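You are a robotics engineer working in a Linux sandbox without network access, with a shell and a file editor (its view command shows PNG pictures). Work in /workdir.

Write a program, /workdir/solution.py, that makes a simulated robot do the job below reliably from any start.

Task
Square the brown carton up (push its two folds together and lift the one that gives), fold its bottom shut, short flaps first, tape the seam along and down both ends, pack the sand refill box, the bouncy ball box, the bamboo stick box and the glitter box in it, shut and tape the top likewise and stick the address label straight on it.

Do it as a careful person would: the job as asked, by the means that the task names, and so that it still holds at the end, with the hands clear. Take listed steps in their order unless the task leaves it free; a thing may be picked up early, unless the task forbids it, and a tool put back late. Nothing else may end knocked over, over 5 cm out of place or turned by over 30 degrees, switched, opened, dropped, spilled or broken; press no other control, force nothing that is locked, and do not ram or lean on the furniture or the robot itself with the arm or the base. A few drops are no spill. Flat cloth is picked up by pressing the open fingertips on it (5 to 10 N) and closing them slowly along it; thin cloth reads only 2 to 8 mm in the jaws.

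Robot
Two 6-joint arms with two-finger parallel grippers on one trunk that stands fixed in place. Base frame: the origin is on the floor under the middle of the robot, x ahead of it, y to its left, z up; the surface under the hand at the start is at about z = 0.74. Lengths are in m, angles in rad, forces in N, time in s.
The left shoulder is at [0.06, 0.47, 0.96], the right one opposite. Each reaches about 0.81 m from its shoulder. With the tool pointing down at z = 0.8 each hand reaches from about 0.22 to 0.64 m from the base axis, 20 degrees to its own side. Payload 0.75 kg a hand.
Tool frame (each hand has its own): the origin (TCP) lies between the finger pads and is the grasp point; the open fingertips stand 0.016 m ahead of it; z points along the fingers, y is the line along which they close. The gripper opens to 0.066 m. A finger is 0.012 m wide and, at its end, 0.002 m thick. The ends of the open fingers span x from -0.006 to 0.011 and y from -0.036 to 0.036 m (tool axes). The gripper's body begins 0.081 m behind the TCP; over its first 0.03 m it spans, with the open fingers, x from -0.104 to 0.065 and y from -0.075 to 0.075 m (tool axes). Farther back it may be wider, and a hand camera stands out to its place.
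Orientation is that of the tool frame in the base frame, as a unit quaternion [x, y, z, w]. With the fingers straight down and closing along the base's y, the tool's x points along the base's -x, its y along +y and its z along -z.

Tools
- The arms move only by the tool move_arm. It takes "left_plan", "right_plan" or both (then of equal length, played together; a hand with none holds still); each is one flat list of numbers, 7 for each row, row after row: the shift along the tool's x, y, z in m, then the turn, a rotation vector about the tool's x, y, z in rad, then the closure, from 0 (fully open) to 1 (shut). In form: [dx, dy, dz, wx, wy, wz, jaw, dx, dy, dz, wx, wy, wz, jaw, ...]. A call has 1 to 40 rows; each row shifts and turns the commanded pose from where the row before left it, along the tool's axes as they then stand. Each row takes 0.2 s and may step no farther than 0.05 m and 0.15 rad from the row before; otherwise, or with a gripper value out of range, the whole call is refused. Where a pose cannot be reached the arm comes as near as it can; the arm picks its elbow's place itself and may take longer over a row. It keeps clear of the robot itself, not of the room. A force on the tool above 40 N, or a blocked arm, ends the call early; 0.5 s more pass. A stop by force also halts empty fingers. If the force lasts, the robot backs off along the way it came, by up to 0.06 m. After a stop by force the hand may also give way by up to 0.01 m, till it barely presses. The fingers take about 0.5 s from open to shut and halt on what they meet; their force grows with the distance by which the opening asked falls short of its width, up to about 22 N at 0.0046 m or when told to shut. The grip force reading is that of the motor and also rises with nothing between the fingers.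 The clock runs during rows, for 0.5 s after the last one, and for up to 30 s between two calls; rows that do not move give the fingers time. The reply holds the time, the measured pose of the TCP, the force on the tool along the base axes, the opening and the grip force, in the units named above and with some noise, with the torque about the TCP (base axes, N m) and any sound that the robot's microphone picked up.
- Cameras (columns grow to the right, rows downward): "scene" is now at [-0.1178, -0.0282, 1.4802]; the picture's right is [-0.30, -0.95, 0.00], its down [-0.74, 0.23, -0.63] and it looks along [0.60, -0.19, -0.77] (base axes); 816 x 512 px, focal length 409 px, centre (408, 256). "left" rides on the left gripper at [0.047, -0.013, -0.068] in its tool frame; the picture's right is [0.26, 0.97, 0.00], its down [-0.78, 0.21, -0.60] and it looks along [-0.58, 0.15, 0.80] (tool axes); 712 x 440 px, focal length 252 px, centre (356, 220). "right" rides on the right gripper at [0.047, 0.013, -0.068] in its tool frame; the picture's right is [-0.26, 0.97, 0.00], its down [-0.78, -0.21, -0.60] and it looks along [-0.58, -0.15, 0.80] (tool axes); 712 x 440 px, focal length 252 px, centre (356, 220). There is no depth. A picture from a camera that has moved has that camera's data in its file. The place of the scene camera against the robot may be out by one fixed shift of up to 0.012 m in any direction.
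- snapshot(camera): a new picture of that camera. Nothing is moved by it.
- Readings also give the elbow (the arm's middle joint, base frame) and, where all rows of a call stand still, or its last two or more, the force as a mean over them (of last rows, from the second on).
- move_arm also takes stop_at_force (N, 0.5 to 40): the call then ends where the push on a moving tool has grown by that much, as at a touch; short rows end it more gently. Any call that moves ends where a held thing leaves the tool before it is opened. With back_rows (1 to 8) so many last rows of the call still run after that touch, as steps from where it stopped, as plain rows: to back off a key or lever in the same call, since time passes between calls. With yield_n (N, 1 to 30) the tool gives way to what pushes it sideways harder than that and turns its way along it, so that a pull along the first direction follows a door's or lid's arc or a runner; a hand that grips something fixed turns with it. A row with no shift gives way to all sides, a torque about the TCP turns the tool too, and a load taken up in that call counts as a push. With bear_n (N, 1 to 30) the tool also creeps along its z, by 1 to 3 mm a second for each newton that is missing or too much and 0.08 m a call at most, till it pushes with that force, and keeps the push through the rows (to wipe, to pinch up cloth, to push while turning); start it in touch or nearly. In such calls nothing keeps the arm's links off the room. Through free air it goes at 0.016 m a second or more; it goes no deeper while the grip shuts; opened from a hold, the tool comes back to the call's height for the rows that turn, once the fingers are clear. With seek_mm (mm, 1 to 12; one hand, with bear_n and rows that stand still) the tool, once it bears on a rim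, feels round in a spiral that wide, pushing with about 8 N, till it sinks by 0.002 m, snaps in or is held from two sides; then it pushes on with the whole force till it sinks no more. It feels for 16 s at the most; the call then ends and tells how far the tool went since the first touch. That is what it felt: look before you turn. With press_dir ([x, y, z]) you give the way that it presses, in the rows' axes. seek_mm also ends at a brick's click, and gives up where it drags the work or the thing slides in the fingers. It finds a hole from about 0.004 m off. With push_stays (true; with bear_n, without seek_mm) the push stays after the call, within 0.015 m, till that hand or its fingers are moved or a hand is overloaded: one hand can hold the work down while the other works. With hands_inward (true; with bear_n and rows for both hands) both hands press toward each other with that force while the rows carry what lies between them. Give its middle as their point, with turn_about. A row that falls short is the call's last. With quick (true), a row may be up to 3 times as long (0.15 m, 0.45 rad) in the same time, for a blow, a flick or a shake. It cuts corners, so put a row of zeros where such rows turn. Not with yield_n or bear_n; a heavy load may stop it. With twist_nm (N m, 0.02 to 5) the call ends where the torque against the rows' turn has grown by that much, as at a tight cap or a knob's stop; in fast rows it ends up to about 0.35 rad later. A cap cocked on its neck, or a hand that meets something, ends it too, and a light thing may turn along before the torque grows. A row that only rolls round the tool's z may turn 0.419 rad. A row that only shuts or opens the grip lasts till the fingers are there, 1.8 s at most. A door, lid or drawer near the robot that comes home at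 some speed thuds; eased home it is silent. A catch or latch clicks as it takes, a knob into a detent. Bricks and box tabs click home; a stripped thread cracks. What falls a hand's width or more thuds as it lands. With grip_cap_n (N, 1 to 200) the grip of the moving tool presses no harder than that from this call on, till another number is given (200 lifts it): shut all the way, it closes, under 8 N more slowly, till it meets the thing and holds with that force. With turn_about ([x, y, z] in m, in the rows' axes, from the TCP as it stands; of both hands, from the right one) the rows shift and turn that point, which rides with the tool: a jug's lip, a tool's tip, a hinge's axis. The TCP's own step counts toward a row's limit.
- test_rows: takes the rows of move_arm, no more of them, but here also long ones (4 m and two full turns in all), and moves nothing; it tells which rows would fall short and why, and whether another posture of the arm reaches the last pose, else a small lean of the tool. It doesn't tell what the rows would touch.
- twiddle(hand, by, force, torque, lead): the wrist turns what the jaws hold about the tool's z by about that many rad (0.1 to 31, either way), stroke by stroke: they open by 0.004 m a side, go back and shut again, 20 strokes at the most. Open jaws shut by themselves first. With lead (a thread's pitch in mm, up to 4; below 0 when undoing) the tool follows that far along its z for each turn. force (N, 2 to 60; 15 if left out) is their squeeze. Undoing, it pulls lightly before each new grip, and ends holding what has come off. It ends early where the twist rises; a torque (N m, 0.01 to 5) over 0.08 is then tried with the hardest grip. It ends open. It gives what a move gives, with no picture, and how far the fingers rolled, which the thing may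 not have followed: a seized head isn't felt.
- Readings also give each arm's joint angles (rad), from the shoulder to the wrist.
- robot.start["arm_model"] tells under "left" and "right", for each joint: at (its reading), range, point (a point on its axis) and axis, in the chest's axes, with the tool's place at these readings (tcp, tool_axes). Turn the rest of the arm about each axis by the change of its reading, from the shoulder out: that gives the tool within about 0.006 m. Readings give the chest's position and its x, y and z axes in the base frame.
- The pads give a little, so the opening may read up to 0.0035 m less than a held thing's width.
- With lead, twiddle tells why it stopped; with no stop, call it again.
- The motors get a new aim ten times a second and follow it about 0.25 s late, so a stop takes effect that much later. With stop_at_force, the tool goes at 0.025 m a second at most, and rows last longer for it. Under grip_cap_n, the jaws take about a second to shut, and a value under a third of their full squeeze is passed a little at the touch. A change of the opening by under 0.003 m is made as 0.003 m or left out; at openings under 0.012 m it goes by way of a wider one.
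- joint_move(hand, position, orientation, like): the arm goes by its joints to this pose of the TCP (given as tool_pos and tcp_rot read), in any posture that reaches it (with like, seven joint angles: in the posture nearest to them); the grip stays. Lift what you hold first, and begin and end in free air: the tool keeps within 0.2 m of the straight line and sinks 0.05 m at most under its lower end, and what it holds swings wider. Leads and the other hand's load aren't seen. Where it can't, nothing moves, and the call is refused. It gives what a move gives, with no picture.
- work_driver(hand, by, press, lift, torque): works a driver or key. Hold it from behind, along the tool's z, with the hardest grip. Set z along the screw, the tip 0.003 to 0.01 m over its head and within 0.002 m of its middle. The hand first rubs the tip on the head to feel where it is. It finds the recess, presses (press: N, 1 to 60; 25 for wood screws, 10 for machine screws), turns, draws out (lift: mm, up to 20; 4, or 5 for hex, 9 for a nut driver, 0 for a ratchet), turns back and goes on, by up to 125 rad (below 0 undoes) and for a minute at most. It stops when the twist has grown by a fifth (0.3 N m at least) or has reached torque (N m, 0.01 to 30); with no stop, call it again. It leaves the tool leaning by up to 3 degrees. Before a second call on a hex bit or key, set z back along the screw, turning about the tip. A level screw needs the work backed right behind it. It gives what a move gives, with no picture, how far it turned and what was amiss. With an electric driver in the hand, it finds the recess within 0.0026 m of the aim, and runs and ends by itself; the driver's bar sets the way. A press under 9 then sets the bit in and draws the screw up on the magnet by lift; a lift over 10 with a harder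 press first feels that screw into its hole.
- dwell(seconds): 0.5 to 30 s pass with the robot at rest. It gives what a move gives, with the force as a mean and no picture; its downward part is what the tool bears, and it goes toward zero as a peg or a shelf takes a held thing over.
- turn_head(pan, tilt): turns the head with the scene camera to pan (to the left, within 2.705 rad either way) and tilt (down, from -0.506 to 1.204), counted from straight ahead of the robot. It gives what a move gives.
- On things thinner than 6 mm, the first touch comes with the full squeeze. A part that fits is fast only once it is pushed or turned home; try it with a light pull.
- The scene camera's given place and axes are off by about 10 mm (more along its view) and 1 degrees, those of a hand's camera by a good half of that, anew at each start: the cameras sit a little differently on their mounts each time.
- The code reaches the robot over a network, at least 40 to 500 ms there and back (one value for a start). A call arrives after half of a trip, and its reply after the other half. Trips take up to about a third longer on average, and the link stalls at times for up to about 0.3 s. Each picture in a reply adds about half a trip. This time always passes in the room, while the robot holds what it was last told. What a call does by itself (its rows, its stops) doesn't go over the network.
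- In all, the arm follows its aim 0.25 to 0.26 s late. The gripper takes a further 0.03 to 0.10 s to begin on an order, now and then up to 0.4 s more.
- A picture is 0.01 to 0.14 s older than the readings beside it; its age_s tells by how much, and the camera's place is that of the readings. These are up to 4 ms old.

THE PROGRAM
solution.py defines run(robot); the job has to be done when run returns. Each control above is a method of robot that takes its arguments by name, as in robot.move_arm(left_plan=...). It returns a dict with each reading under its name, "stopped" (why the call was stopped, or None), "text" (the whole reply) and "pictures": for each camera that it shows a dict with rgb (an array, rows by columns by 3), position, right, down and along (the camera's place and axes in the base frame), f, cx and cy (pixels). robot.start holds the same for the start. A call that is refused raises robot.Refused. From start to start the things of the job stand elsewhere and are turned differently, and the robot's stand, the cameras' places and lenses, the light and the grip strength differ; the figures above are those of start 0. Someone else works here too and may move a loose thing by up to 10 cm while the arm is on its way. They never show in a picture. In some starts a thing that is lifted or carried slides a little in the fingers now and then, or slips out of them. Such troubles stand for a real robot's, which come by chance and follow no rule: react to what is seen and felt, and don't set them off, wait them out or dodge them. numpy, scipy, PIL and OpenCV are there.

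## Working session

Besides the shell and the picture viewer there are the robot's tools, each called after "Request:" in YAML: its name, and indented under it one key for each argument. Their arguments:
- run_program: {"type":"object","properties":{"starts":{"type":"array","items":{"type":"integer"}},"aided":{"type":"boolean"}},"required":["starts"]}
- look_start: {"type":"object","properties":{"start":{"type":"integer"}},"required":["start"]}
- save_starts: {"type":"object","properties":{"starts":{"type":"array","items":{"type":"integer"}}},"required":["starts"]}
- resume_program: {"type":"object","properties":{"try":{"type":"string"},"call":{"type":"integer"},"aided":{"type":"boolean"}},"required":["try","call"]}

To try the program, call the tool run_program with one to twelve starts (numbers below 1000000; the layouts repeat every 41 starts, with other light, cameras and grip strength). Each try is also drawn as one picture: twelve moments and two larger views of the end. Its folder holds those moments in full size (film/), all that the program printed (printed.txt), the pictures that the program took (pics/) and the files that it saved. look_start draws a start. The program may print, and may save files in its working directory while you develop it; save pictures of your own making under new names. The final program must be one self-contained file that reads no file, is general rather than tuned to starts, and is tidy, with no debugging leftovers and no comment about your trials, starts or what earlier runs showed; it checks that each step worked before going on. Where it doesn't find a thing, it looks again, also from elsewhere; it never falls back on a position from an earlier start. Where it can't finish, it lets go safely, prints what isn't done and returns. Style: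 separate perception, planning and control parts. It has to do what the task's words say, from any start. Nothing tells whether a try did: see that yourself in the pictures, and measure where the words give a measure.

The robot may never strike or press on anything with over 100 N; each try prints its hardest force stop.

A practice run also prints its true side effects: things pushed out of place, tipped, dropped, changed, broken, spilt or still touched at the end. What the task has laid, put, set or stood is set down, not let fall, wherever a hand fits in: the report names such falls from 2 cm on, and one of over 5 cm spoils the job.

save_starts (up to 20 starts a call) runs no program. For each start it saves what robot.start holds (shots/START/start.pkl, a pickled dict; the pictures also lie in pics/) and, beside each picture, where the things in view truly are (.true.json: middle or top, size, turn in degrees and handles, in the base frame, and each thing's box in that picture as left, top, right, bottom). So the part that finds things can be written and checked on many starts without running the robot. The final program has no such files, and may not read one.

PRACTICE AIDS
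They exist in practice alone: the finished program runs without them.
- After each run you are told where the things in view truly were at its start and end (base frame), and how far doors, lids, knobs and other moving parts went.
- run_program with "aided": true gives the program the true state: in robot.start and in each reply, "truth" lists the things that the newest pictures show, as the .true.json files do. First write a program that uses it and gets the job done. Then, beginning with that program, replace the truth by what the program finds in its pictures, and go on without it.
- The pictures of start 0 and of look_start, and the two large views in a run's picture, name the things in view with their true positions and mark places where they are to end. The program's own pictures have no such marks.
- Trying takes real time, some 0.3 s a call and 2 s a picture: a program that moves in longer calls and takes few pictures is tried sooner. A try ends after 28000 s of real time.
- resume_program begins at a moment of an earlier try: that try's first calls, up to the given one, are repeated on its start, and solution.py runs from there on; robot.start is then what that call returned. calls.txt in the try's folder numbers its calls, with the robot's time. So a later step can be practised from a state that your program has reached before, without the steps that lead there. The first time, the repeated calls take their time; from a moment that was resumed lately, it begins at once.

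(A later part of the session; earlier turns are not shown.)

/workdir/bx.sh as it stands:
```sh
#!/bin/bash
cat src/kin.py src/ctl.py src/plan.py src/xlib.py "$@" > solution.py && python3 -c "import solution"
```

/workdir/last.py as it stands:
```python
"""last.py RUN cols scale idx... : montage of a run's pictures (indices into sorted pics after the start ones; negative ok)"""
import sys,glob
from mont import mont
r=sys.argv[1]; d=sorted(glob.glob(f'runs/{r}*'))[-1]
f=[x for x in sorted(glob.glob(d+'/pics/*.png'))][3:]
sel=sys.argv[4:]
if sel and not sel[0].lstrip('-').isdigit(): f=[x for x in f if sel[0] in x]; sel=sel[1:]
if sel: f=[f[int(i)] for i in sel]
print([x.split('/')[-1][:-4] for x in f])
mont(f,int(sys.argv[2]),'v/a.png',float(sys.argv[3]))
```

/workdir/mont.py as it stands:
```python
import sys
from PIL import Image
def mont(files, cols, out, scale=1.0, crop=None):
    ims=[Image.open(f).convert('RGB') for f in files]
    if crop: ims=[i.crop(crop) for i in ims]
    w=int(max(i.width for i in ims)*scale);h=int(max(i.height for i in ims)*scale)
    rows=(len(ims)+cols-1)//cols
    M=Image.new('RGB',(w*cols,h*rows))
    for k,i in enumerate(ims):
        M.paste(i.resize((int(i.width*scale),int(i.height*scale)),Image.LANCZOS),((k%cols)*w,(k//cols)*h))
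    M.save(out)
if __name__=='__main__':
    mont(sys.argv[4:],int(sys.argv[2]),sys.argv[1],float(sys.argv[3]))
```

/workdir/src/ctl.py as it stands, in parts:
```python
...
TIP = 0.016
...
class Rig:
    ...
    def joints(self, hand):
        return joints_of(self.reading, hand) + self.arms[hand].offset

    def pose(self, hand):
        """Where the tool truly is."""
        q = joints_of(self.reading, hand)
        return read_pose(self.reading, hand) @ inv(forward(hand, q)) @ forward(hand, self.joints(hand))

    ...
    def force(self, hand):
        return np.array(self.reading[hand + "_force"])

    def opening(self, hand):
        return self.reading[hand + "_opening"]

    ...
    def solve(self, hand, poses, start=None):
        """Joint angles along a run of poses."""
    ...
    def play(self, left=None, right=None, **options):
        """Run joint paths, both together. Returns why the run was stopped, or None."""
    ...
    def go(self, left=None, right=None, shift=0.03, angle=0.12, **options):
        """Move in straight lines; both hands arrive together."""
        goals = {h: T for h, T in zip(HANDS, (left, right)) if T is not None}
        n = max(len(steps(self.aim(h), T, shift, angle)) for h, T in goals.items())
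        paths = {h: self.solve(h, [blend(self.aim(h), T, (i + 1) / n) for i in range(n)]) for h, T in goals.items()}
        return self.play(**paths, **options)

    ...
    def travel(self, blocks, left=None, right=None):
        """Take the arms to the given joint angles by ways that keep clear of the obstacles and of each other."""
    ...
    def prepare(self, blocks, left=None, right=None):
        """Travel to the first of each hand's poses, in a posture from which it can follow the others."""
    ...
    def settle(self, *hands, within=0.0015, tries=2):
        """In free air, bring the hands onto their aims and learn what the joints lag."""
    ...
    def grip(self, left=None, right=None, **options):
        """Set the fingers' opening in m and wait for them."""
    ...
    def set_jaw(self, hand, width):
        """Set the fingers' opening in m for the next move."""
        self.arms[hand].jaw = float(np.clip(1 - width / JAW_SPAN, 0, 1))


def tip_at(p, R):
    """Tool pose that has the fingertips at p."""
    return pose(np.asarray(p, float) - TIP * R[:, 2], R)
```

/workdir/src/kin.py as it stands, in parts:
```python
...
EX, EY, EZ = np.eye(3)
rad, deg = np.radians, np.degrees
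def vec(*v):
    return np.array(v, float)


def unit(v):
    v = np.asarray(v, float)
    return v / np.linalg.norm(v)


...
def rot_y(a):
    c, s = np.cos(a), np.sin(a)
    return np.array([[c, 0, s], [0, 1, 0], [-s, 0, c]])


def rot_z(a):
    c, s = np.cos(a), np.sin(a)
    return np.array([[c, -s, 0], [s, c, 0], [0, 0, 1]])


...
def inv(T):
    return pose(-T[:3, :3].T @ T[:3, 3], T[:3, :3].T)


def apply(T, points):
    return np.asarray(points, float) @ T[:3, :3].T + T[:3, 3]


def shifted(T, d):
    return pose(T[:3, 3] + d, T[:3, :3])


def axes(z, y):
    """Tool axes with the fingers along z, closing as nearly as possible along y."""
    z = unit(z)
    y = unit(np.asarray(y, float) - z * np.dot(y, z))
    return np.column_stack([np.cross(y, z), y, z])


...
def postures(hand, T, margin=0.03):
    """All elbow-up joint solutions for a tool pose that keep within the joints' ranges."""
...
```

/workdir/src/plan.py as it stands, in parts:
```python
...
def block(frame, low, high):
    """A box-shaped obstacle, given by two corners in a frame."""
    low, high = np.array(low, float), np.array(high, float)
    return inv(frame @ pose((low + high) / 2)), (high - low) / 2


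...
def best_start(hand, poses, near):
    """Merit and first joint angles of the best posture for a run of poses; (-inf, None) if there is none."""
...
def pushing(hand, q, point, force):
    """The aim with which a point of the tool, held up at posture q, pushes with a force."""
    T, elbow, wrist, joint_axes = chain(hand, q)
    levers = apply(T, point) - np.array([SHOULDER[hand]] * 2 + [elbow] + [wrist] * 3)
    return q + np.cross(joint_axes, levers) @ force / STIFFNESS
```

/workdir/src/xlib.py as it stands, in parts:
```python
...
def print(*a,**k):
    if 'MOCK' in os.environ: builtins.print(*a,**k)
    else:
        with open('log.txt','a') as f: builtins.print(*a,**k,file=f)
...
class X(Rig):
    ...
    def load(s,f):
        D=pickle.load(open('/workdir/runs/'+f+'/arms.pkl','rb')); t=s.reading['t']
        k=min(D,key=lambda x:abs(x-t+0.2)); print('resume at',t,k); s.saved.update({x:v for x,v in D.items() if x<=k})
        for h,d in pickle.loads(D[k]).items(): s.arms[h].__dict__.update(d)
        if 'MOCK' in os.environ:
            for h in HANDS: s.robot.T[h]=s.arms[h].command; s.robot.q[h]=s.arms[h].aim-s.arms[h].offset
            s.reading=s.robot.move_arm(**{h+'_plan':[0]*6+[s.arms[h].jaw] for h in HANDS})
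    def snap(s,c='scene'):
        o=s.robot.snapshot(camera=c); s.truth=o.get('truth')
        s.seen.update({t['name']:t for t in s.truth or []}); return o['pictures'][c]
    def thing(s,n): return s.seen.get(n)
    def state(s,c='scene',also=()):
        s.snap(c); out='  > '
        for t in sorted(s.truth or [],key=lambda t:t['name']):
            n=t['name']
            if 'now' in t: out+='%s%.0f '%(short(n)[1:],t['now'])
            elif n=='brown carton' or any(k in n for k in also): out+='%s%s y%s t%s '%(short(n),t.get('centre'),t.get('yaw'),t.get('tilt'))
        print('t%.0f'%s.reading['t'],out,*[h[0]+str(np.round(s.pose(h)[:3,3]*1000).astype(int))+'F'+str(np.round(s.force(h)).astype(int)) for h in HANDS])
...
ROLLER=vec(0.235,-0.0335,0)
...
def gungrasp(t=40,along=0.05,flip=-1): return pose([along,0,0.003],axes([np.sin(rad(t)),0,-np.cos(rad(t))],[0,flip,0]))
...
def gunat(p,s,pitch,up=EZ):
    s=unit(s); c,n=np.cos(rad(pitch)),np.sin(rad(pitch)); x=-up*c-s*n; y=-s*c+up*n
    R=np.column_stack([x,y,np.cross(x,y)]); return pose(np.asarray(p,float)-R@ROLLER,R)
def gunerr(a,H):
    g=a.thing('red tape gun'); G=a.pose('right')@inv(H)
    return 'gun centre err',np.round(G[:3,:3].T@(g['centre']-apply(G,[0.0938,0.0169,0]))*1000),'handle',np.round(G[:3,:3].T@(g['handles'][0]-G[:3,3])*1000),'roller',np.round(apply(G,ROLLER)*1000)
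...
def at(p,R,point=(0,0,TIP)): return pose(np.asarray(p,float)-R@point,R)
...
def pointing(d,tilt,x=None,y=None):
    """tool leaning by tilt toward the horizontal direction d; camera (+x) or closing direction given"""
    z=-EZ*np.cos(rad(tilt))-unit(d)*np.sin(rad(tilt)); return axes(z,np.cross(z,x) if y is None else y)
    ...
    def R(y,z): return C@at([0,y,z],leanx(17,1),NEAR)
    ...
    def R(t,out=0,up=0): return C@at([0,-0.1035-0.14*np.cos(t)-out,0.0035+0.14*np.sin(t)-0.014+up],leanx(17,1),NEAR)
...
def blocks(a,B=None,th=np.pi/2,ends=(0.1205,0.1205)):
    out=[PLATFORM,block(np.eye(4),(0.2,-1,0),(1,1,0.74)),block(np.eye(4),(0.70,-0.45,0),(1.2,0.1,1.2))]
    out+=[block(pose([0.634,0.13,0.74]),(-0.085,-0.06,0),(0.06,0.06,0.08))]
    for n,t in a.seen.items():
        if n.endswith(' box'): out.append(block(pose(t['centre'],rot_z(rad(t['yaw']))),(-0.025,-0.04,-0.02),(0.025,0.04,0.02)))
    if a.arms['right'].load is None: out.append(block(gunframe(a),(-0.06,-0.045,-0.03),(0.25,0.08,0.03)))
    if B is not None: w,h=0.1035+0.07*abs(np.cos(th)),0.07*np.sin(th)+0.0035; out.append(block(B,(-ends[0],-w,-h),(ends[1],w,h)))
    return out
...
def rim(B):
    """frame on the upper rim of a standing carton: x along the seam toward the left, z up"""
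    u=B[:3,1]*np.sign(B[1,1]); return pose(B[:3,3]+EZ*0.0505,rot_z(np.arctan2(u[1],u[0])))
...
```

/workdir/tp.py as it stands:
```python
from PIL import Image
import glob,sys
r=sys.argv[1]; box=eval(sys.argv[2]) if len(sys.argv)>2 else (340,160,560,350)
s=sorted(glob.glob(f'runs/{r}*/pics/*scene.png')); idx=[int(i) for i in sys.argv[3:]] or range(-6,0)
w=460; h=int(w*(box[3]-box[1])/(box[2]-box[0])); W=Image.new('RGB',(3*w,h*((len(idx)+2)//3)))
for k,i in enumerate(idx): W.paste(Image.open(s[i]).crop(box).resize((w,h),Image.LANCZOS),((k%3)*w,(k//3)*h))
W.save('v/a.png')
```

View /workdir/v/b.png

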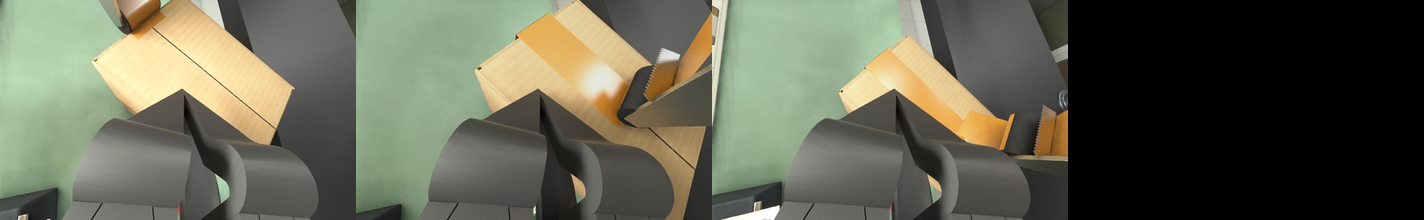

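```bash
cd /workdir && cat > src/x21.py <<'E'
def run(robot):
    a=X(robot); a.load('036_start12'); a.theta=rad(90)
    B=pose([0.376,-0.074,0.861],rot_z(rad(45.8))@rot_y(np.pi/2)); S=rim(B); H=gungrasp(); tipG=apply(inv(H),ROLLER)
    def G(x,z,p): return S@gunat([x,Y[0],z],EX,p)@H
    def L(z,x=0.06): return S@at([x,0,z],pointing(EX,66,x=EX))
    cur=[-0.14,-0.045,-12,0,0]; Y=[-0.001]
    def roll(*keys,step=0.006):
        K=[np.array(cur,float)]+[np.array(k,float) for k in keys]; cur[:]=keys[-1]
        W=[A+(Bq-A)*(i+1)/n for A,Bq in zip(K,K[1:]) for n in [max(1,int(np.ceil(max(np.abs(Bq-A)/[step,step,5,2,2]))))] for i in range(n)]
        Q=a.solve('right',[G(*w[:3]) for w in W])
        a.play(right=[pushing('right',q,tipG,S[:3,:3]@vec(w[3],0,w[4])) for q,w in zip(Q,W)]); R=show()
        if 'MOCK' not in os.environ: Y[0]=np.clip(Y[0]-0.6*R[1],-0.015,0.015)
        return R
    def show():
        a.snap(); Gn=inv(S)@a.pose('right')@inv(H); R=apply(Gn,ROLLER); c=a.thing('brown carton')
        print('t%.0f'%a.reading['t'],np.array(cur),'at',np.round(R*1000),'Y%.0f'%(Y[0]*1000),'dq',np.round((a.joints('right')-a.arms['right'].aim)*1000),*gunerr(a,H)[1:4:2],c['centre'][:2]); return R
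    a.go(left=L(-0.008),shift=0.006)
    roll((-0.15,-0.03,-55,0,0),step=0.02); roll((-0.125,-0.04,-55,0,0)); R=roll((-0.116,-0.04,-55,0,0),(-0.116,-0.04,-55,5,0))
    roll((-0.116,-0.022,-55,5,0)); R=roll((-0.116,-0.002,-55,5,0)); e=R[0]+0.012 if 'MOCK' not in os.environ else -0.1
    roll((-0.116,0.012,-52,2,0),(e-0.008,0.022,-40,0,0),(e+0.012,0.024,-5,0,0))
    roll((e+0.012,0.014,-2,0,0),(e+0.012,0.014,0,0,-6)); roll((-0.06,0.014,2,0,-6))
    a.go(left=L(0.05,0.12))
    d=unit([0.5,-1,0])
    def L2(z): return S@at([0.02,-0.054,z],pointing(d,52,x=-d))
    a.set_jaw('left',0); bl=blocks(a,B,ends=(0.052,0.1205))
    a.prepare(bl+[block(S,(-0.15,-0.035,0),(-0.03,0.035,0.3))],left=[L2(0.04),L2(0)]); a.snap('left'); a.go(left=L2(-0.011),shift=0.01)
    roll((0.02,0.014,10,0,-6),step=0.008); roll((0.095,0.014,22,0,-6),step=0.008); a.snap('left')
    roll((0.097,0.02,30,0,0),(0.112,0.022,55,0,0),(0.13,0.012,74,0,0),(0.13,-0.008,74,0,0))
    roll((0.118,-0.008,74,0,0),(0.118,-0.008,74,-5,0)); roll((0.118,-0.024,74,-5,0)); roll((0.118,-0.042,74,-5,0))
    for p in (66,58,50,42):
        roll((0.118,-0.042,p,-2,0))
        if 'snap' in a.heard: break
    roll((0.14,-0.04,50,0,0),(0.16,0.06,34,0,0),step=0.02); a.go(left=L2(0.08)); a.snap('left')
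    T=pose([0.379,-0.478,0.769],rot_z(rad(5)))@H
    a.travel(bl,right=max(postures('right',shifted(T,[0,0,0.08]),0.0),key=lambda q:q[4])); a.go(right=shifted(T,[0,0,0.015])); a.go(right=shifted(T,[0,0,0.001]),shift=0.005)
    a.grip(right=0.05); a.go(right=T@pose([0,0,-0.07])); a.arms['right'].load=None; a.state(also=['gun'])
    bl=blocks(a,B,ends=(0.052,0.1205)); w=unit([-1,0.6,0]); a.set_jaw('right',1); a.prepare(bl,right=[S@at([-0.13,0.03,0.04],pointing(w,25,x=w))]); a.snap('right')
    w=unit([1,-0.2,0]); a.set_jaw('left',1); a.prepare(bl,left=[S@at([0.14,0,0.03],pointing(w,35,x=w))]); a.snap('left')
E
./bx.sh src/x21.py && T0=340 timeout 100 python3 mock.py 12
```

```text
mock t 421 calls 35
```

Request:
resume_program:
  try: "036_start12"
  call: 213
  aided: true

```text
start 12: the program ran to its end; ended at 425 s after 59 calls; force stops 4, the hardest at 40 N; side effects: none; picture: runs/043_start12/film.png
truly, at the start (base frame, m): brown carton middle [0.448, -0.09, 0.742], turned -90.0 degrees; sand refill box middle [0.334, 0.169, 0.758], turned -137.0 degrees; brown carton inside top [0.403, -0.09, 0.813], turned -90.0 degrees; bouncy ball box middle [0.451, 0.213, 0.757], turned 78.0 degrees; bamboo stick box middle [0.372, 0.082, 0.755], turned -92.0 degrees; glitter box middle [0.512, 0.047, 0.756], turned 73.0 degrees; address label middle [0.608, 0.13, 0.815], turned -90.0 degrees; brown carton back wall middle [0.448, -0.23, 0.751], turned to 178.0 degrees (shut 90.0, open 0.0); brown carton back bottom flap middle [0.362, -0.23, 0.751], turned to 0.0 degrees (shut 90.0, open 0.0); brown carton back top flap middle [0.534, -0.23, 0.751], turned to 0.0 degrees (shut 90.0, open 0.0); brown carton front bottom flap middle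 [0.362, -0.09, 0.742], turned to 0.0 degrees (shut 90.0, open 0.0); brown carton left wall middle [0.448, -0.06, 0.748], turned to 2.0 degrees (shut 90.0, open 0.0); brown carton left bottom flap middle [0.366, -0.06, 0.748], turned to 0.0 degrees (shut 90.0, open 0.0); brown carton front top flap middle [0.534, -0.09, 0.742], turned to 0.0 degrees (shut 90.0, open 0.0); brown carton left top flap middle [0.53, -0.06, 0.748], turned to 0.0 degrees (shut 90.0, open 0.0); red tape gun middle [0.472, -0.453, 0.769], turned 5.0 degrees
truly, at the end (base frame, m): brown carton middle [0.329, -0.132, 0.861], turned -44.0 degrees; sand refill box middle [0.334, 0.169, 0.758], turned -137.0 degrees; brown carton inside top [0.378, -0.08, 0.906], turned -44.0 degrees; bouncy ball box middle [0.451, 0.214, 0.757], turned 78.0 degrees; bamboo stick box middle [0.366, 0.096, 0.755], turned -88.0 degrees; glitter box middle [0.528, 0.179, 0.756], turned 87.0 degrees; address label middle [0.608, 0.13, 0.815], turned -90.0 degrees; brown carton right bottom flap middle [0.426, -0.126, 0.908], turned to 90.0 degrees (shut 90.0, open 0.0); brown carton left bottom flap middle [0.331, -0.034, 0.908], turned to 90.0 degrees (shut 90.0, open 0.0); brown carton left wall middle [0.305, -0.009, 0.861], turned to 89.7 degrees (shut 90.0, open 0.0); brown carton right wall middle [0.452, -0.15, 0.861], turned to 89.7 degrees (shut 90.0, open 0.0); brown carton front bottom flap middle [0.353, -0.106, 0.912], turned to 90.3 degrees (shut 90.0, open 0.0); brown carton back bottom flap middle [0.404, -0.054, 0.912], turned to 90.2 degrees (shut 90.0, open 0.0); brown carton left top flap middle [0.307, -0.011, 0.779], turned to 4.0 degrees (shut 90.0, open 0.0); brown carton back wall middle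 [0.428, -0.028, 0.861], turned to 90.3 degrees (shut 90.0, open 0.0); brown carton right top flap middle [0.452, -0.151, 0.779], turned to -0.0 degrees (shut 90.0, open 0.0)
truly, parts that move: brown carton back wall turns from 90 (shut) to 0 (open) degrees: 178 at the start, 90.2 to 178 on the way, 90.3 at the end; brown carton back bottom flap turns from 90 (shut) to 0 (open) degrees: 0 at the start, 0 to 90.3 on the way, 90.2 at the end; brown carton back top flap turns from 90 (shut) to 0 (open) degrees: 0 at the start, 0 to 0.1 on the way, 0.1 at the end; brown carton front bottom flap turns from 90 (shut) to 0 (open) degrees: 0 at the start, 0 to 90.3 on the way, 90.3 at the end; brown carton left wall turns from 90 (shut) to 0 (open) degrees: 2 at the start, 2 to 89.8 on the way, 89.7 at the end; brown carton left bottom flap turns from 90 (shut) to 0 (open) degrees: 0 at the start, 0 to 90 on the way, 90 at the end; brown carton front top flap turns from 90 (shut) to 0 (open) degrees: 0 at the start, 0 to 1.4 on the way, 1.3 at the end; brown carton left top flap turns from 90 (shut) to 0 (open) degrees: 0 at the start, 0 to 4 on the way, 4 at the end
```

```bash
cd /workdir && cat runs/043*/log.txt | sed 's/\. / /g; s/\.\]/]/g; s/  */ /g; s/\[ /[/g' | cut -c1-170; python3 last.py 043 3 0.66 
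```

```text
resume at 340.1 340.0
t343 [-0.15 -0.03 -55 0 0 ] at [-148 5 -31] Y-1 dq [-1 -14 20 -12 1 -8] [-1 2 -2] [-1 2 3] [0.326, -0.126]
t345 [-0.125 -0.04 -55 0 0 ] at [-124 0 -41] Y-4 dq [-1 -9 16 -6 -0 -7] [-1 2 -1] [-0 3 4] [0.326, -0.126]
 t346.8 heard: rip
t347 [-0.116 -0.04 -55 5 0 ] at [-112 4 -40] Y-4 dq [-18 -8 15 -7 -2 -24] [-1 2 -1] [-1 2 3] [0.323, -0.125]
t348 [-0.116 -0.022 -55 5 0 ] at [-112 2 -25] Y-7 dq [-15 -9 18 -11 -6 -29] [-1 2 -1] [-1 2 4] [0.323, -0.125]
 t349.9 heard: rip
t350 [-0.116 -0.002 -55 5 0 ] at [-112 1 -5] Y-8 dq [-16 -5 14 -12 1 -25] [-1 3 -1] [-0 2 4] [0.323, -0.125]
t353 [-0.088 0.024 -5 0 0 ] at [-87 -3 22] Y-9 dq [-1 -6 4 -14 13 22] [-1 2 -1] [-1 2 5] [0.323, -0.125]
 t355.1 heard: rip
t355 [-0.088 0.014 0 0 -6 ] at [-89 -3 13] Y-7 dq [-7 -19 -5 7 -5 18] [-1 1 -1] [0 3 4] [0.323, -0.125]
 t356.9 heard: rip
t357 [-0.06 0.014 2 0 -6 ] at [-62 4 13] Y-5 dq [-1 -27 -2 -13 8 24] [-0 1 0] [-0 2 4] [0.323, -0.125]
 t371.2 heard: rip, rip
t371 [0.02 0.014 10 0 -6 ] at [17 1 13] Y-7 dq [4 -25 -3 -21 17 23] [-0 1 1] [-0 2 5] [0.321, -0.123]
 t373.9 heard: rip, rip
t374 [0.095 0.014 22 0 -6 ] at [93 -2 14] Y-8 dq [9 -17 -3 -31 22 12] [-1 1 1] [-1 3 5] [0.321, -0.123]
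t378 [0.13 -0.008 74 0 0 ] at [133 -5 -14] Y-6 dq [5 30 -40 -3 14 0] [1 0 1] [1 3 6] [0.321, -0.123]
t379.4 r [163 131 960] e[0 0 0] F[5 -21 -4] op22 stopped in row 3 (right hand): the force on the tool passed its limit at 40 N (the readings are from after the stops so f
t379 [0.118 -0.008 74 -5 0 ] at [126 1 -33] Y-3 dq [0 0 0 0 0 0] [-0 1 1] [-0 4 5] [0.321, -0.123]
t381 [0.118 -0.024 74 -5 0 ] at [113 -1 -18] Y-4 dq [6 2 -24 -0 9 6] [0 1 1] [1 2 5] [0.326, -0.129]
t382 [0.118 -0.042 74 -5 0 ] at [113 -2 -31] Y-3 dq [4 -14 -19 -1 7 8] [0 1 0] [0 3 5] [0.326, -0.129]
t383.7 r [177 117 943] e[-1 0 1] F[4 -19 -3] op22 stopped in row 2 (right hand): the force on the tool passed its limit at 40 N (the readings are from after the stops so 
t384 [0.118 -0.042 66 -2 0 ] at [113 4 -64] Y-2 dq [0 0 0 0 0 0] [-0 2 0] [-0 3 6] [0.326, -0.129]
t385.1 r [185 113 954] e[0 0 0] F[4 -21 -2] op22 stopped in row 3 (right hand): the force on the tool passed its limit at 40 N (the readings are from after the stops so f
t385 [0.118 -0.042 58 -2 0 ] at [114 1 -66] Y-5 dq [0 0 0 0 0 0] [-1 2 1] [-1 3 6] [0.327, -0.13]
t386.4 r [192 104 948] e[0 0 1] F[3 -16 -3] op22 stopped in row 3 (right hand): the force on the tool passed its limit at 40 N (the readings are from after the stops so f
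t386 [0.118 -0.042 50 -2 0 ] at [112 6 -84] Y-5 dq [0 0 0 0 0 0] [-0 1 1] [-1 3 5] [0.329, -0.132]
t388 [0.118 -0.042 42 -2 0 ] at [117 -11 -33] Y-9 dq [8 2 -26 -3 11 1] [0 1 1] [0 3 4] [0.329, -0.132]
 t390.3 heard: snap
t390 [0.16 0.06 34 0 0 ] at [165 0 66] Y-2 dq [17 -2 -10 -15 14 12] [-1 3 1] [-0 4 4] [0.329, -0.132]
t407 > C[0.329, -0.132, 0.861] y-44.0 t90 Bb90 Bt0 Bw90 Fb90 Lb90 Lw90 Rb90 Rw90 redtapegun[0.474, -0.452, 0.769] y7.0 t0 l[400 -8 1034]F[8 -6 -1] r[394 -470 835]F[9 0 -8
['266_scene', '268_scene', '270_scene', '272_scene', '274_scene', '276_scene', '279_left', '282_scene', '284_scene', '285_left', '287_scene', '289_scene', '291_scene', '293_scene', '295_scene', '297_scene', '299_scene', '301_scene', '303_scene', '305_left', '312_scene', '314_right', '318_left']
```

```bash
cd /workdir && python3 -c "
import glob
from mont import mont
f=[x for x in sorted(glob.glob('runs/043*/pics/*.png')) if 'scene' not in x][-5:]
mont(f,3,'v/a.png',0.66)"; tail -22 runs/043*/calls.txt | head -16 | tr '\n' ';'
```

```text
251 385.2 s snapshot;252 386.4 s move_arm;253 386.5 s snapshot;254 387.9 s move_arm;255 388.0 s snapshot;256 390.3 s move_arm;257 390.4 s snapshot;258 392.0 s move_arm;259 392.1 s snapshot;260 401.1 s move_arm;261 402.1 s move_arm;262 403.4 s move_arm;263 404.6 s move_arm;264 405.8 s move_arm;265 407.4 s move_arm;266 407.5 s snapshot;
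```

View /workdir/v/a.png

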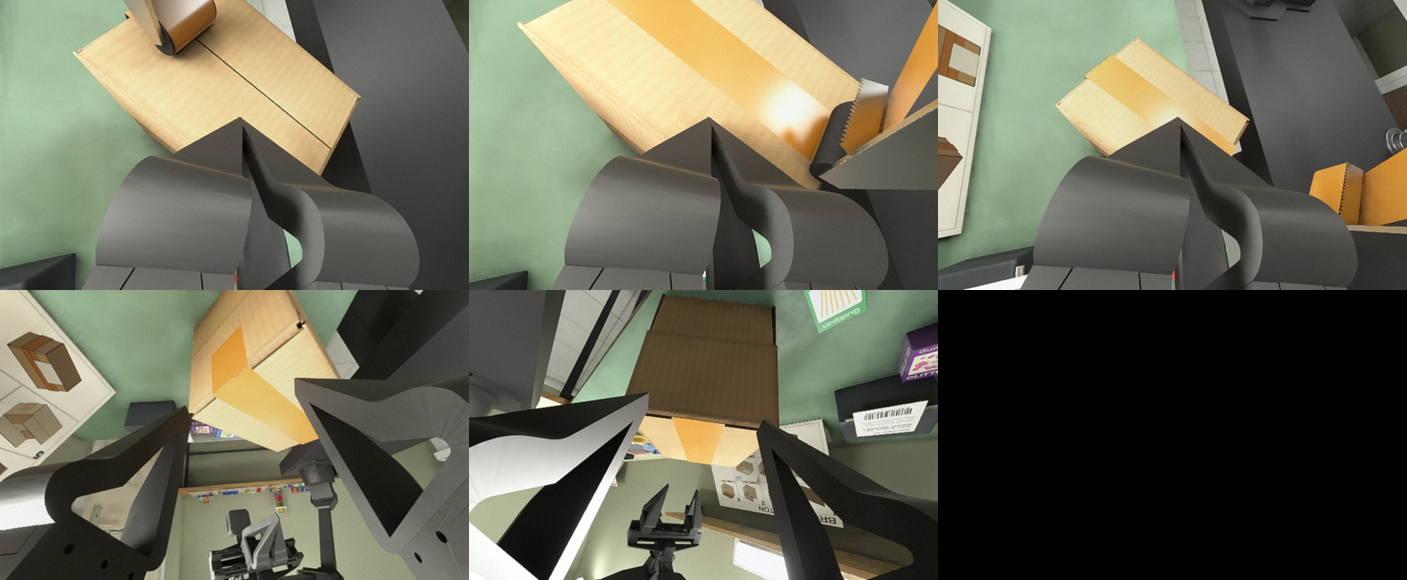

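```bash
cd /workdir; cat > an12.py <<'E'
import json,numpy as np,cv2
from PIL import Image
G=np.array([0.38,-0.478]); yaw=np.radians(5); ex=np.array([np.cos(yaw),np.sin(yaw),0]); ey=np.array([-np.sin(yaw),np.cos(yaw),0])
out=[]
for f in ('009_right','011_right','014_right','016_right'):
    im=np.array(Image.open(f'runs/004_start12/pics/{f}.png')); c=json.load(open(f'runs/004_start12/pics/{f}.json'))
    X,Y=np.meshgrid(np.arange(-0.08,0.29,0.0005),np.arange(0.11,-0.08,-0.0005))
    P=np.array([*G,0.796])+X[...,None]*ex+Y[...,None]*ey-np.array(c['position'])
    z=P@c['along']; u=c['cx']+c['f']*(P@c['right'])/z; v=c['cy']+c['f']*(P@c['down'])/z
    out.append(cv2.remap(im,u.astype('f4'),v.astype('f4'),cv2.INTER_CUBIC))
Image.fromarray(np.vstack([np.hstack(out[:2]),np.hstack(out[2:])])).save('v/a.png')
E
python3 an12.py
```

```text
(no output)
```

View /workdir/v/a.png

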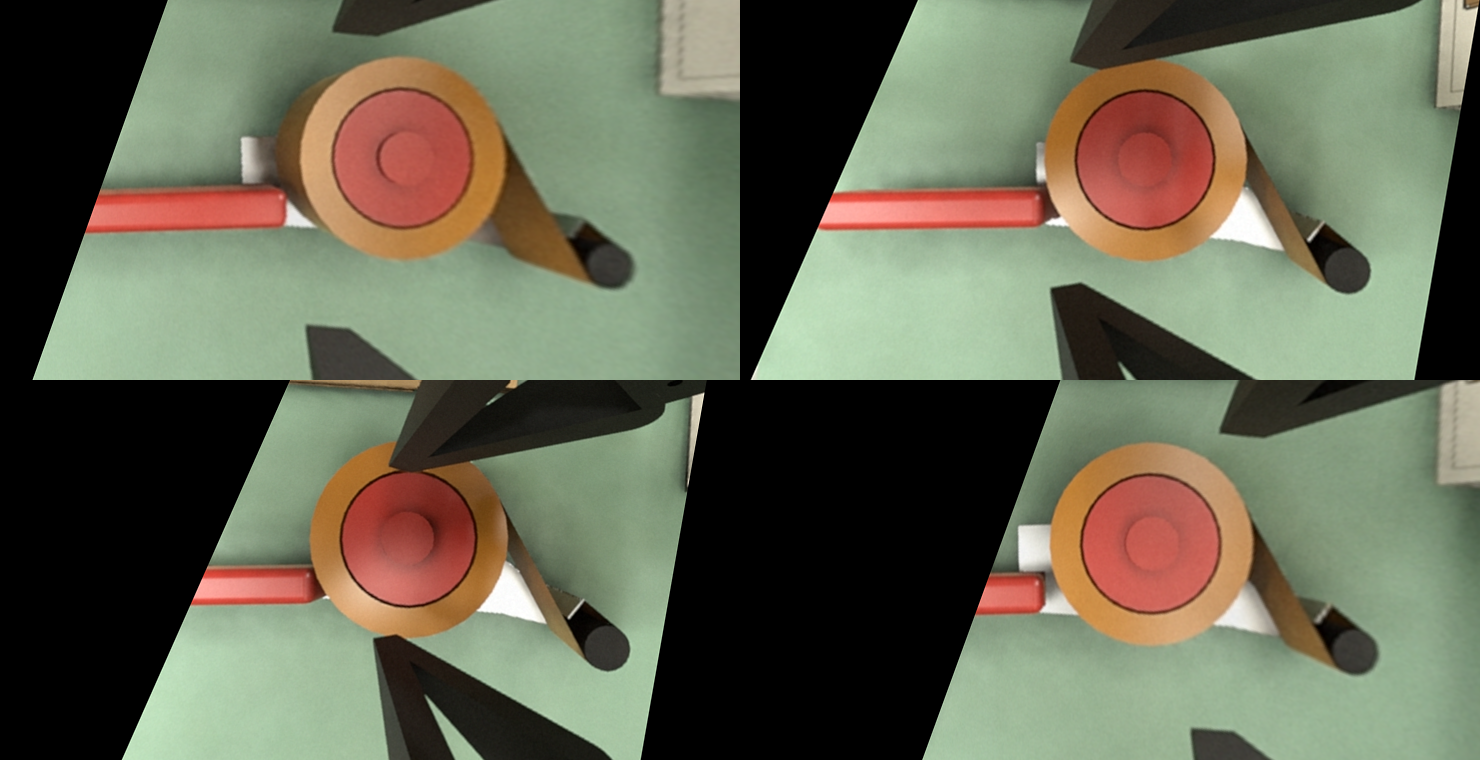

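```bash
cd /workdir && grep -n " 37[34]\.\| 374" runs/043*/calls.txt; cat > src/x22.py <<'E'
def run(robot):
    a=X(robot); a.load('043_start12'); a.theta=rad(90)
    B=pose([0.372,-0.071,0.861],rot_z(rad(45.8))@rot_y(np.pi/2)); S=rim(B); H=gungrasp(); tipG=apply(inv(H),ROLLER)
    def G(x,z,p): return S@gunat([x,Y[0],z],EX,p)@H
    cur=[0.091,0.014,22,0,-6]; Y=[-0.006]; d=unit([0.5,-1,0]); qL=a.arms['left'].aim
    def L2(z): return S@at([0.016,-0.054,z],pointing(d,52,x=-d))
    def roll(*keys,step=0.006):
        K=[np.array(cur,float)]+[np.array(k,float) for k in keys]; cur[:]=keys[-1]
        W=[A+(Bq-A)*(i+1)/n for A,Bq in zip(K,K[1:]) for n in [max(1,int(np.ceil(max(np.abs(Bq-A)/[step,step,5,2,2]))))] for i in range(n)]
        Q=a.solve('right',[G(*w[:3]) for w in W])
        a.play(right=[pushing('right',q,tipG,S[:3,:3]@vec(w[3],0,w[4])) for q,w in zip(Q,W)],left=[pushing('left',qL,[0,0,TIP],S[:3,:3]@vec(-0.7*w[3],0,0)) for w in W]); R=show()
        if 'MOCK' not in os.environ: Y[0]=np.clip(Y[0]-0.6*R[1],-0.015,0.015)
        return R
    def show():
        a.snap(); Gn=inv(S)@a.pose('right')@inv(H); R=apply(Gn,ROLLER); c=a.thing('brown carton')
        print('t%.0f'%a.reading['t'],np.array(cur),'at',np.round(R*1000),'F',np.round(a.force('right')),'dq',np.round((a.joints('right')-a.arms['right'].aim)*1000),*gunerr(a,H)[1:4:2],c['centre'][:2]); return R
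    roll((0.095,0.02,30,0,0),(0.112,0.022,48,0,0),(0.128,0.012,58,0,0),(0.128,-0.008,58,0,0))
    roll((0.116,-0.008,58,0,0),(0.116,-0.008,58,-5.5,0)); roll((0.116,-0.026,58,-5.5,0)); roll((0.116,-0.045,58,-5.5,0))
    for p in (48,42,36,30,24,18):
        roll((0.116,-0.045,p,-1.5,0))
        if 'snap' in a.heard: break
    roll((0.14,-0.045,30,0,0),(0.16,0.06,30,0,0),step=0.02); a.go(left=L2(0.08)); a.snap('left')
    T=pose([0.379,-0.478,0.769],rot_z(rad(5)))@H; bl=blocks(a,B,ends=(0.052,0.1205))
    a.travel(bl,right=max(postures('right',shifted(T,[0,0,0.08]),0.0),key=lambda q:q[4])); a.go(right=shifted(T,[0,0,0.015])); a.go(right=shifted(T,[0,0,0.001]),shift=0.005)
    a.grip(right=0.05); a.go(right=T@pose([0,0,-0.07])); a.arms['right'].load=None; a.state(also=['gun'])
    bl=blocks(a,B,ends=(0.052,0.1205))
    w=unit([1,-0.2,0]); a.set_jaw('left',1); a.prepare(bl,left=[S@at([0.14,0,0.03],pointing(w,35,x=w))]); a.snap('left')
    def lab(): a.snap(); t=a.thing('address label'); print('t%.0f'%a.reading['t'],'label',t['centre'],t['size'],t['yaw'],t['tilt'],'hand',np.round(apply(a.pose('left'),[0,0,TIP])*1000),a.opening('left'),a.force('left'),a.thing('label feeder')['centre']); a.snap('left')
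    E=vec(0.551,0.13,0.815); z=vec(np.cos(rad(25)),0,-np.sin(rad(25))); best=[]
    for s in (1,-1):
        R=axes(z,s*EZ); P=lambda x,dz=0,R=R: tip_at(E+[x,0,dz],R); way=[P(-0.03,0.05),P(-0.02),P(0.013),P(-0.05,0.03)]
        best.append((best_start('left',way,a.arms['left'].aim)[0],s,P,way))
    print([b[:2] for b in best]); m,s,P,way=max(best,key=lambda b:b[0])
    a.set_jaw('left',0.03); a.prepare(bl,left=way); a.go(left=P(-0.015)); a.settle('left'); lab()
    a.go(left=P(0.013),shift=0.007); a.settle('left'); lab(); a.grip(left=0); lab()
    for k in ((0.0,0.003),(-0.03,0.01),(-0.06,0.03),(-0.1,0.08)): a.go(left=P(*k),shift=0.008); lab()
E
./bx.sh src/x22.py && T0=374 timeout 100 python3 mock.py 12
```

```text
237:237 373.9 s move_arm
238:238 374.0 s snapshot
239:239 374.1 s snapshot

mock t 422 calls 26Traceback (most recent call last):
  File "/workdir/mock.py", line 42, in <module>
    with contextlib.redirect_stdout(b): S.run(m)
                                        ~~~~~^^^
  File "/workdir/solution.py", line 795, in run
    a.set_jaw('left',0.03); a.prepare(bl,left=way); a.go(left=P(-0.015)); a.settle('left'); lab()
                                                                                            ~~~^^
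  File "/workdir/solution.py", line 789, in lab
    def lab(): a.snap(); t=a.thing('address label'); print('t%.0f'%a.reading['t'],'label',t['centre'],t['size'],t['yaw'],t['tilt'],'hand',np.round(apply(a.pose('left'),[0,0,TIP])*1000),a.opening('left'),a.force('left'),a.thing('label feeder')['centre']); a.snap('left')
                                                                                                                                                                                                                           ~~~~~~~~~~~~~~~~~~~~~~~^^^^^^^^^^
TypeError: 'NoneType' object is not subscriptable
```

```bash
cd /workdir && sed -i "s/,a.thing('label feeder')\['centre'\]); a.snap('left')/,(a.thing('label feeder') or {}).get('centre')); a.snap('left')/" src/x22.py; ./bx.sh src/x22.py && T0=374 timeout 100 python3 mock.py 12 v | tail -9 | cut -c1-150
```

```text
[(np.float64(0.2203956384971236), 1), (np.float64(0.19548003025599575), -1)]
t422 label [0.608, 0.13, 0.815] [0.076, 0.114, 0.0] -90.0 0 hand [538. 126. 819.] 0.03 [-0.4 -0.4  0. ] None
t425 label [0.608, 0.13, 0.815] [0.076, 0.114, 0.0] -90.0 0 hand [566. 126. 818.] 0.03 [-0.4 -0.4  0. ] None
t426 label [0.608, 0.13, 0.815] [0.076, 0.114, 0.0] -90.0 0 hand [566. 126. 818.] 0.0 [-0.4 -0.4  0. ] None
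t427 label [0.608, 0.13, 0.815] [0.076, 0.114, 0.0] -90.0 0 hand [552. 124. 840.] 0.0 [-0.4 -0.4  0. ] None
t429 label [0.608, 0.13, 0.815] [0.076, 0.114, 0.0] -90.0 0 hand [521. 125. 845.] 0.0 [-0.4 -0.4  0. ] None
t430 label [0.608, 0.13, 0.815] [0.076, 0.114, 0.0] -90.0 0 hand [491. 125. 863.] 0.0 [-0.4 -0.4  0. ] None
t433 label [0.608, 0.13, 0.815] [0.076, 0.114, 0.0] -90.0 0 hand [450. 127. 911.] 0.0 [-0.4 -0.4  0. ] None
mock t 433 calls 34
```

Request:
resume_program:
  try: "043_start12"
  call: 238
  aided: true

```text
start 12: the program ran to its end; ended at 438 s after 61 calls; force stops 0; side effects: order label is still touched; picture: runs/044_start12/film.png
truly, at the start (base frame, m): brown carton middle [0.448, -0.09, 0.742], turned -90.0 degrees; sand refill box middle [0.334, 0.169, 0.758], turned -137.0 degrees; brown carton inside top [0.403, -0.09, 0.813], turned -90.0 degrees; bouncy ball box middle [0.451, 0.213, 0.757], turned 78.0 degrees; bamboo stick box middle [0.372, 0.082, 0.755], turned -92.0 degrees; glitter box middle [0.512, 0.047, 0.756], turned 73.0 degrees; address label middle [0.608, 0.13, 0.815], turned -90.0 degrees; brown carton back wall middle [0.448, -0.23, 0.751], turned to 178.0 degrees (shut 90.0, open 0.0); brown carton back bottom flap middle [0.362, -0.23, 0.751], turned to 0.0 degrees (shut 90.0, open 0.0); brown carton back top flap middle [0.534, -0.23, 0.751], turned to 0.0 degrees (shut 90.0, open 0.0); brown carton front bottom flap middle [0.362, -0.09, 0.742], turned to 0.0 degrees (shut 90.0, open 0.0); brown carton left wall middle [0.448, -0.06, 0.748], turned to 2.0 degrees (shut 90.0, open 0.0); brown carton left bottom flap middle [0.366, -0.06, 0.748], turned to 0.0 degrees (shut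 90.0, open 0.0); brown carton front top flap middle [0.534, -0.09, 0.742], turned to 0.0 degrees (shut 90.0, open 0.0); brown carton left top flap middle [0.53, -0.06, 0.748], turned to 0.0 degrees (shut 90.0, open 0.0); red tape gun middle [0.472, -0.453, 0.769], turned 5.0 degrees
truly, at the end (base frame, m): brown carton middle [0.31, -0.141, 0.861], turned -36.0 degrees; sand refill box middle [0.334, 0.169, 0.758], turned -137.0 degrees; brown carton inside top [0.352, -0.083, 0.906], turned -36.0 degrees; bamboo stick box middle [0.366, 0.096, 0.755], turned -88.0 degrees; glitter box middle [0.528, 0.179, 0.756], turned 87.0 degrees; address label middle [0.486, 0.132, 0.86], turned -90.0 degrees; red tape gun middle [0.469, -0.454, 0.769], turned 4.0 degrees; brown carton back wall middle [0.395, -0.025, 0.861], turned to 90.3 degrees (shut 90.0, open 0.0); brown carton back bottom flap middle [0.374, -0.054, 0.912], turned to 90.3 degrees (shut 90.0, open 0.0); brown carton back top flap middle [0.395, -0.025, 0.775], turned to -0.1 degrees (shut 90.0, open 0.0); brown carton left bottom flap middle [0.299, -0.044, 0.908], turned to 89.9 degrees (shut 90.0, open 0.0); brown carton left wall middle [0.27, -0.023, 0.861], turned to 89.7 degrees (shut 90.0, open 0.0); label feeder middle [0.634, 0.13, 0.777], turned -90.0 degrees; brown carton left top flap middle [0.272, -0.024, 0.779], turned to 4.0 degrees (shut 90.0, open 0.0); brown carton front bottom flap middle [0.331, -0.112, 0.912], turned to 90.3 degrees (shut 90.0, open 0.0); yellow face cloth middle [0.511, -0.725, 0.755], its own corners [[0.469, -0.723, 0.742], [0.468, -0.834, 0.745], [0.561, -0.834, 0.743], [0.6, -0.689, 0.743]], 47% lying open
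truly, parts that move: brown carton back wall turns from 90 (shut) to 0 (open) degrees: 178 at the start, 90.2 to 178 on the way, 90.3 at the end; brown carton back bottom flap turns from 90 (shut) to 0 (open) degrees: 0 at the start, 0 to 90.3 on the way, 90.3 at the end; brown carton back top flap turns from 90 (shut) to 0 (open) degrees: 0 at the start, -0.1 to 0.1 on the way, -0.1 at the end; brown carton front bottom flap turns from 90 (shut) to 0 (open) degrees: 0 at the start, 0 to 90.3 on the way, 90.3 at the end; brown carton left wall turns from 90 (shut) to 0 (open) degrees: 2 at the start, 2 to 89.8 on the way, 89.7 at the end; brown carton left bottom flap turns from 90 (shut) to 0 (open) degrees: 0 at the start, 0 to 90 on the way, 89.9 at the end; brown carton front top flap turns from 90 (shut) to 0 (open) degrees: 0 at the start, 0 to 1.4 on the way, 1.3 at the end; brown carton left top flap turns from 90 (shut) to 0 (open) degrees: 0 at the start, 0 to 4 on the way, 4 at the end
```

```bash
cd /workdir && cat runs/044*/log.txt | sed 's/\. / /g; s/\.\]/]/g; s/  */ /g; s/\[ /[/g' | cut -c1-170; python3 -c "
import glob
from mont import mont
f=[x for x in sorted(glob.glob('runs/044*/pics/*.png')) if 'scene' not in x][-8:]
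mont(f,4,'v/a.png',0.5)"; cp v/a.png v/b.png; python3 tp.py 044 "(200,140,400,330)" -5 -2 -1; python3 -c "
from PIL import Image
a=Image.open('v/b.png');b=Image.open('v/a.png');W=Image.new('RGB',(a.width,a.height+b.height));W.paste(a,(0,0));W.paste(b,(0,a.height));W.save('v/a.png')"
```

```text
resume at 374.0 373.9
t377 [0.128 -0.008 58 0 0 ] at [131 -3 -8] F [-1 5 1] dq [5 13 -28 -2 22 7] [-1 2 1] [-1 2 5] [0.321, -0.123]
t379 [0.116 -0.008 58 -5.5 0 ] at [111 1 -9] F [-3 15 -5] dq [14 13 -16 4 13 29] [0 1 1] [-0 4 5] [0.321, -0.123]
t380 [0.116 -0.026 58 -5.5 0 ] at [111 -2 -23] F [-3 6 1] dq [11 7 -20 4 9 26] [0 1 1] [0 3 5] [0.321, -0.123]
t382 [0.116 -0.045 58 -5.5 0 ] at [110 -0 -42] F [-3 7 1] dq [10 11 -28 3 16 25] [-0 0 1] [0 4 5] [0.321, -0.123]
t383 [0.116 -0.045 48 -1.5 0 ] at [113 -2 -44] F [-2 21 -4] dq [6 16 -23 -6 25 17] [1 -0 1] [1 3 6] [0.321, -0.123]
t384 [0.116 -0.045 42 -1.5 0 ] at [113 0 -44] F [-2 20 -4] dq [7 11 -15 -4 24 16] [-0 1 2] [1 3 5] [0.321, -0.123]
t386 [0.116 -0.045 36 -1.5 0 ] at [113 1 -43] F [-1 19 -3] dq [7 5 -11 -0 22 17] [0 1 1] [0 3 5] [0.321, -0.123]
t387 [0.116 -0.045 30 -1.5 0 ] at [116 1 -45] F [-2 19 -3] dq [12 4 -6 -1 17 26] [-0 1 1] [-0 4 5] [0.321, -0.123]
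t388 [0.116 -0.045 24 -1.5 0 ] at [118 -1 -43] F [-1 18 -2] dq [16 4 -9 -3 20 31] [-0 1 1] [-0 4 5] [0.321, -0.123]
t389 [0.116 -0.045 18 -1.5 0 ] at [121 0 -40] F [-1 17 0] dq [21 -5 -10 -5 25 43] [-0 0 1] [-1 3 5] [0.321, -0.123]
t392 [0.16 0.06 30 0 0 ] at [163 2 59] F [0 -22 -14] dq [12 -5 11 -9 11 26] [-0 1 1] [-1 4 5] [0.321, -0.123]
 t402.2 heard: snap
t409 > C[0.321, -0.123, 0.861] y-45.0 t90 Bb90 Bt0 Bw90 Fb90 Lb90 Lw90 Rb90 Rw90 redtapegun[0.469, -0.454, 0.769] y4.0 t0 l[399 -6 1001]F[5 -4 -4] r[385 -473 832]F[8 0 -7
[(np.float64(0.2203956384971236), 1), (np.float64(0.19548003025599575), -1)]
t425 label [0.608, 0.13, 0.815] [0.076, 0.114, 0.0] -90.0 0 hand [535 129 813] 0.0299 [-0.2 1.7 -5.7] [0.634, 0.13, 0.777]
t429 label [0.608, 0.13, 0.815] [0.076, 0.114, 0.0] -90.0 0 hand [564 130 813] 0.0299 [6 -5.9 -7.8] [0.634, 0.13, 0.777]
t430 label [0.61, 0.13, 0.823] [0.076, 0.114, 0.0] -90.0 0 hand [567 130 829] 0.0 [-1.8 0.8 -0.3] [0.634, 0.13, 0.777]
t431 label [0.598, 0.133, 0.83] [0.076, 0.114, 0.0] -89.0 25 hand [558 132 829] 0.0 [11.2 -6.9 -1 ] [0.634, 0.13, 0.777]
t433 label [0.562, 0.133, 0.815] [0.076, 0.114, 0.0] -90.0 20 hand [521 132 818] 0.0 [8.1 -8.2 -8.2] [0.634, 0.13, 0.777]
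t435 label [0.534, 0.133, 0.828] [0.076, 0.114, 0.0] -90.0 12 hand [491 133 840] 0.0 [7 -7.9 -7.5] [0.634, 0.13, 0.777]
t438 label [0.486, 0.132, 0.86] [0.076, 0.114, 0.0] -90.0 40 hand [451 131 890] 0.0 [6.5 -9.2 -7.4] [0.634, 0.13, 0.777]
```

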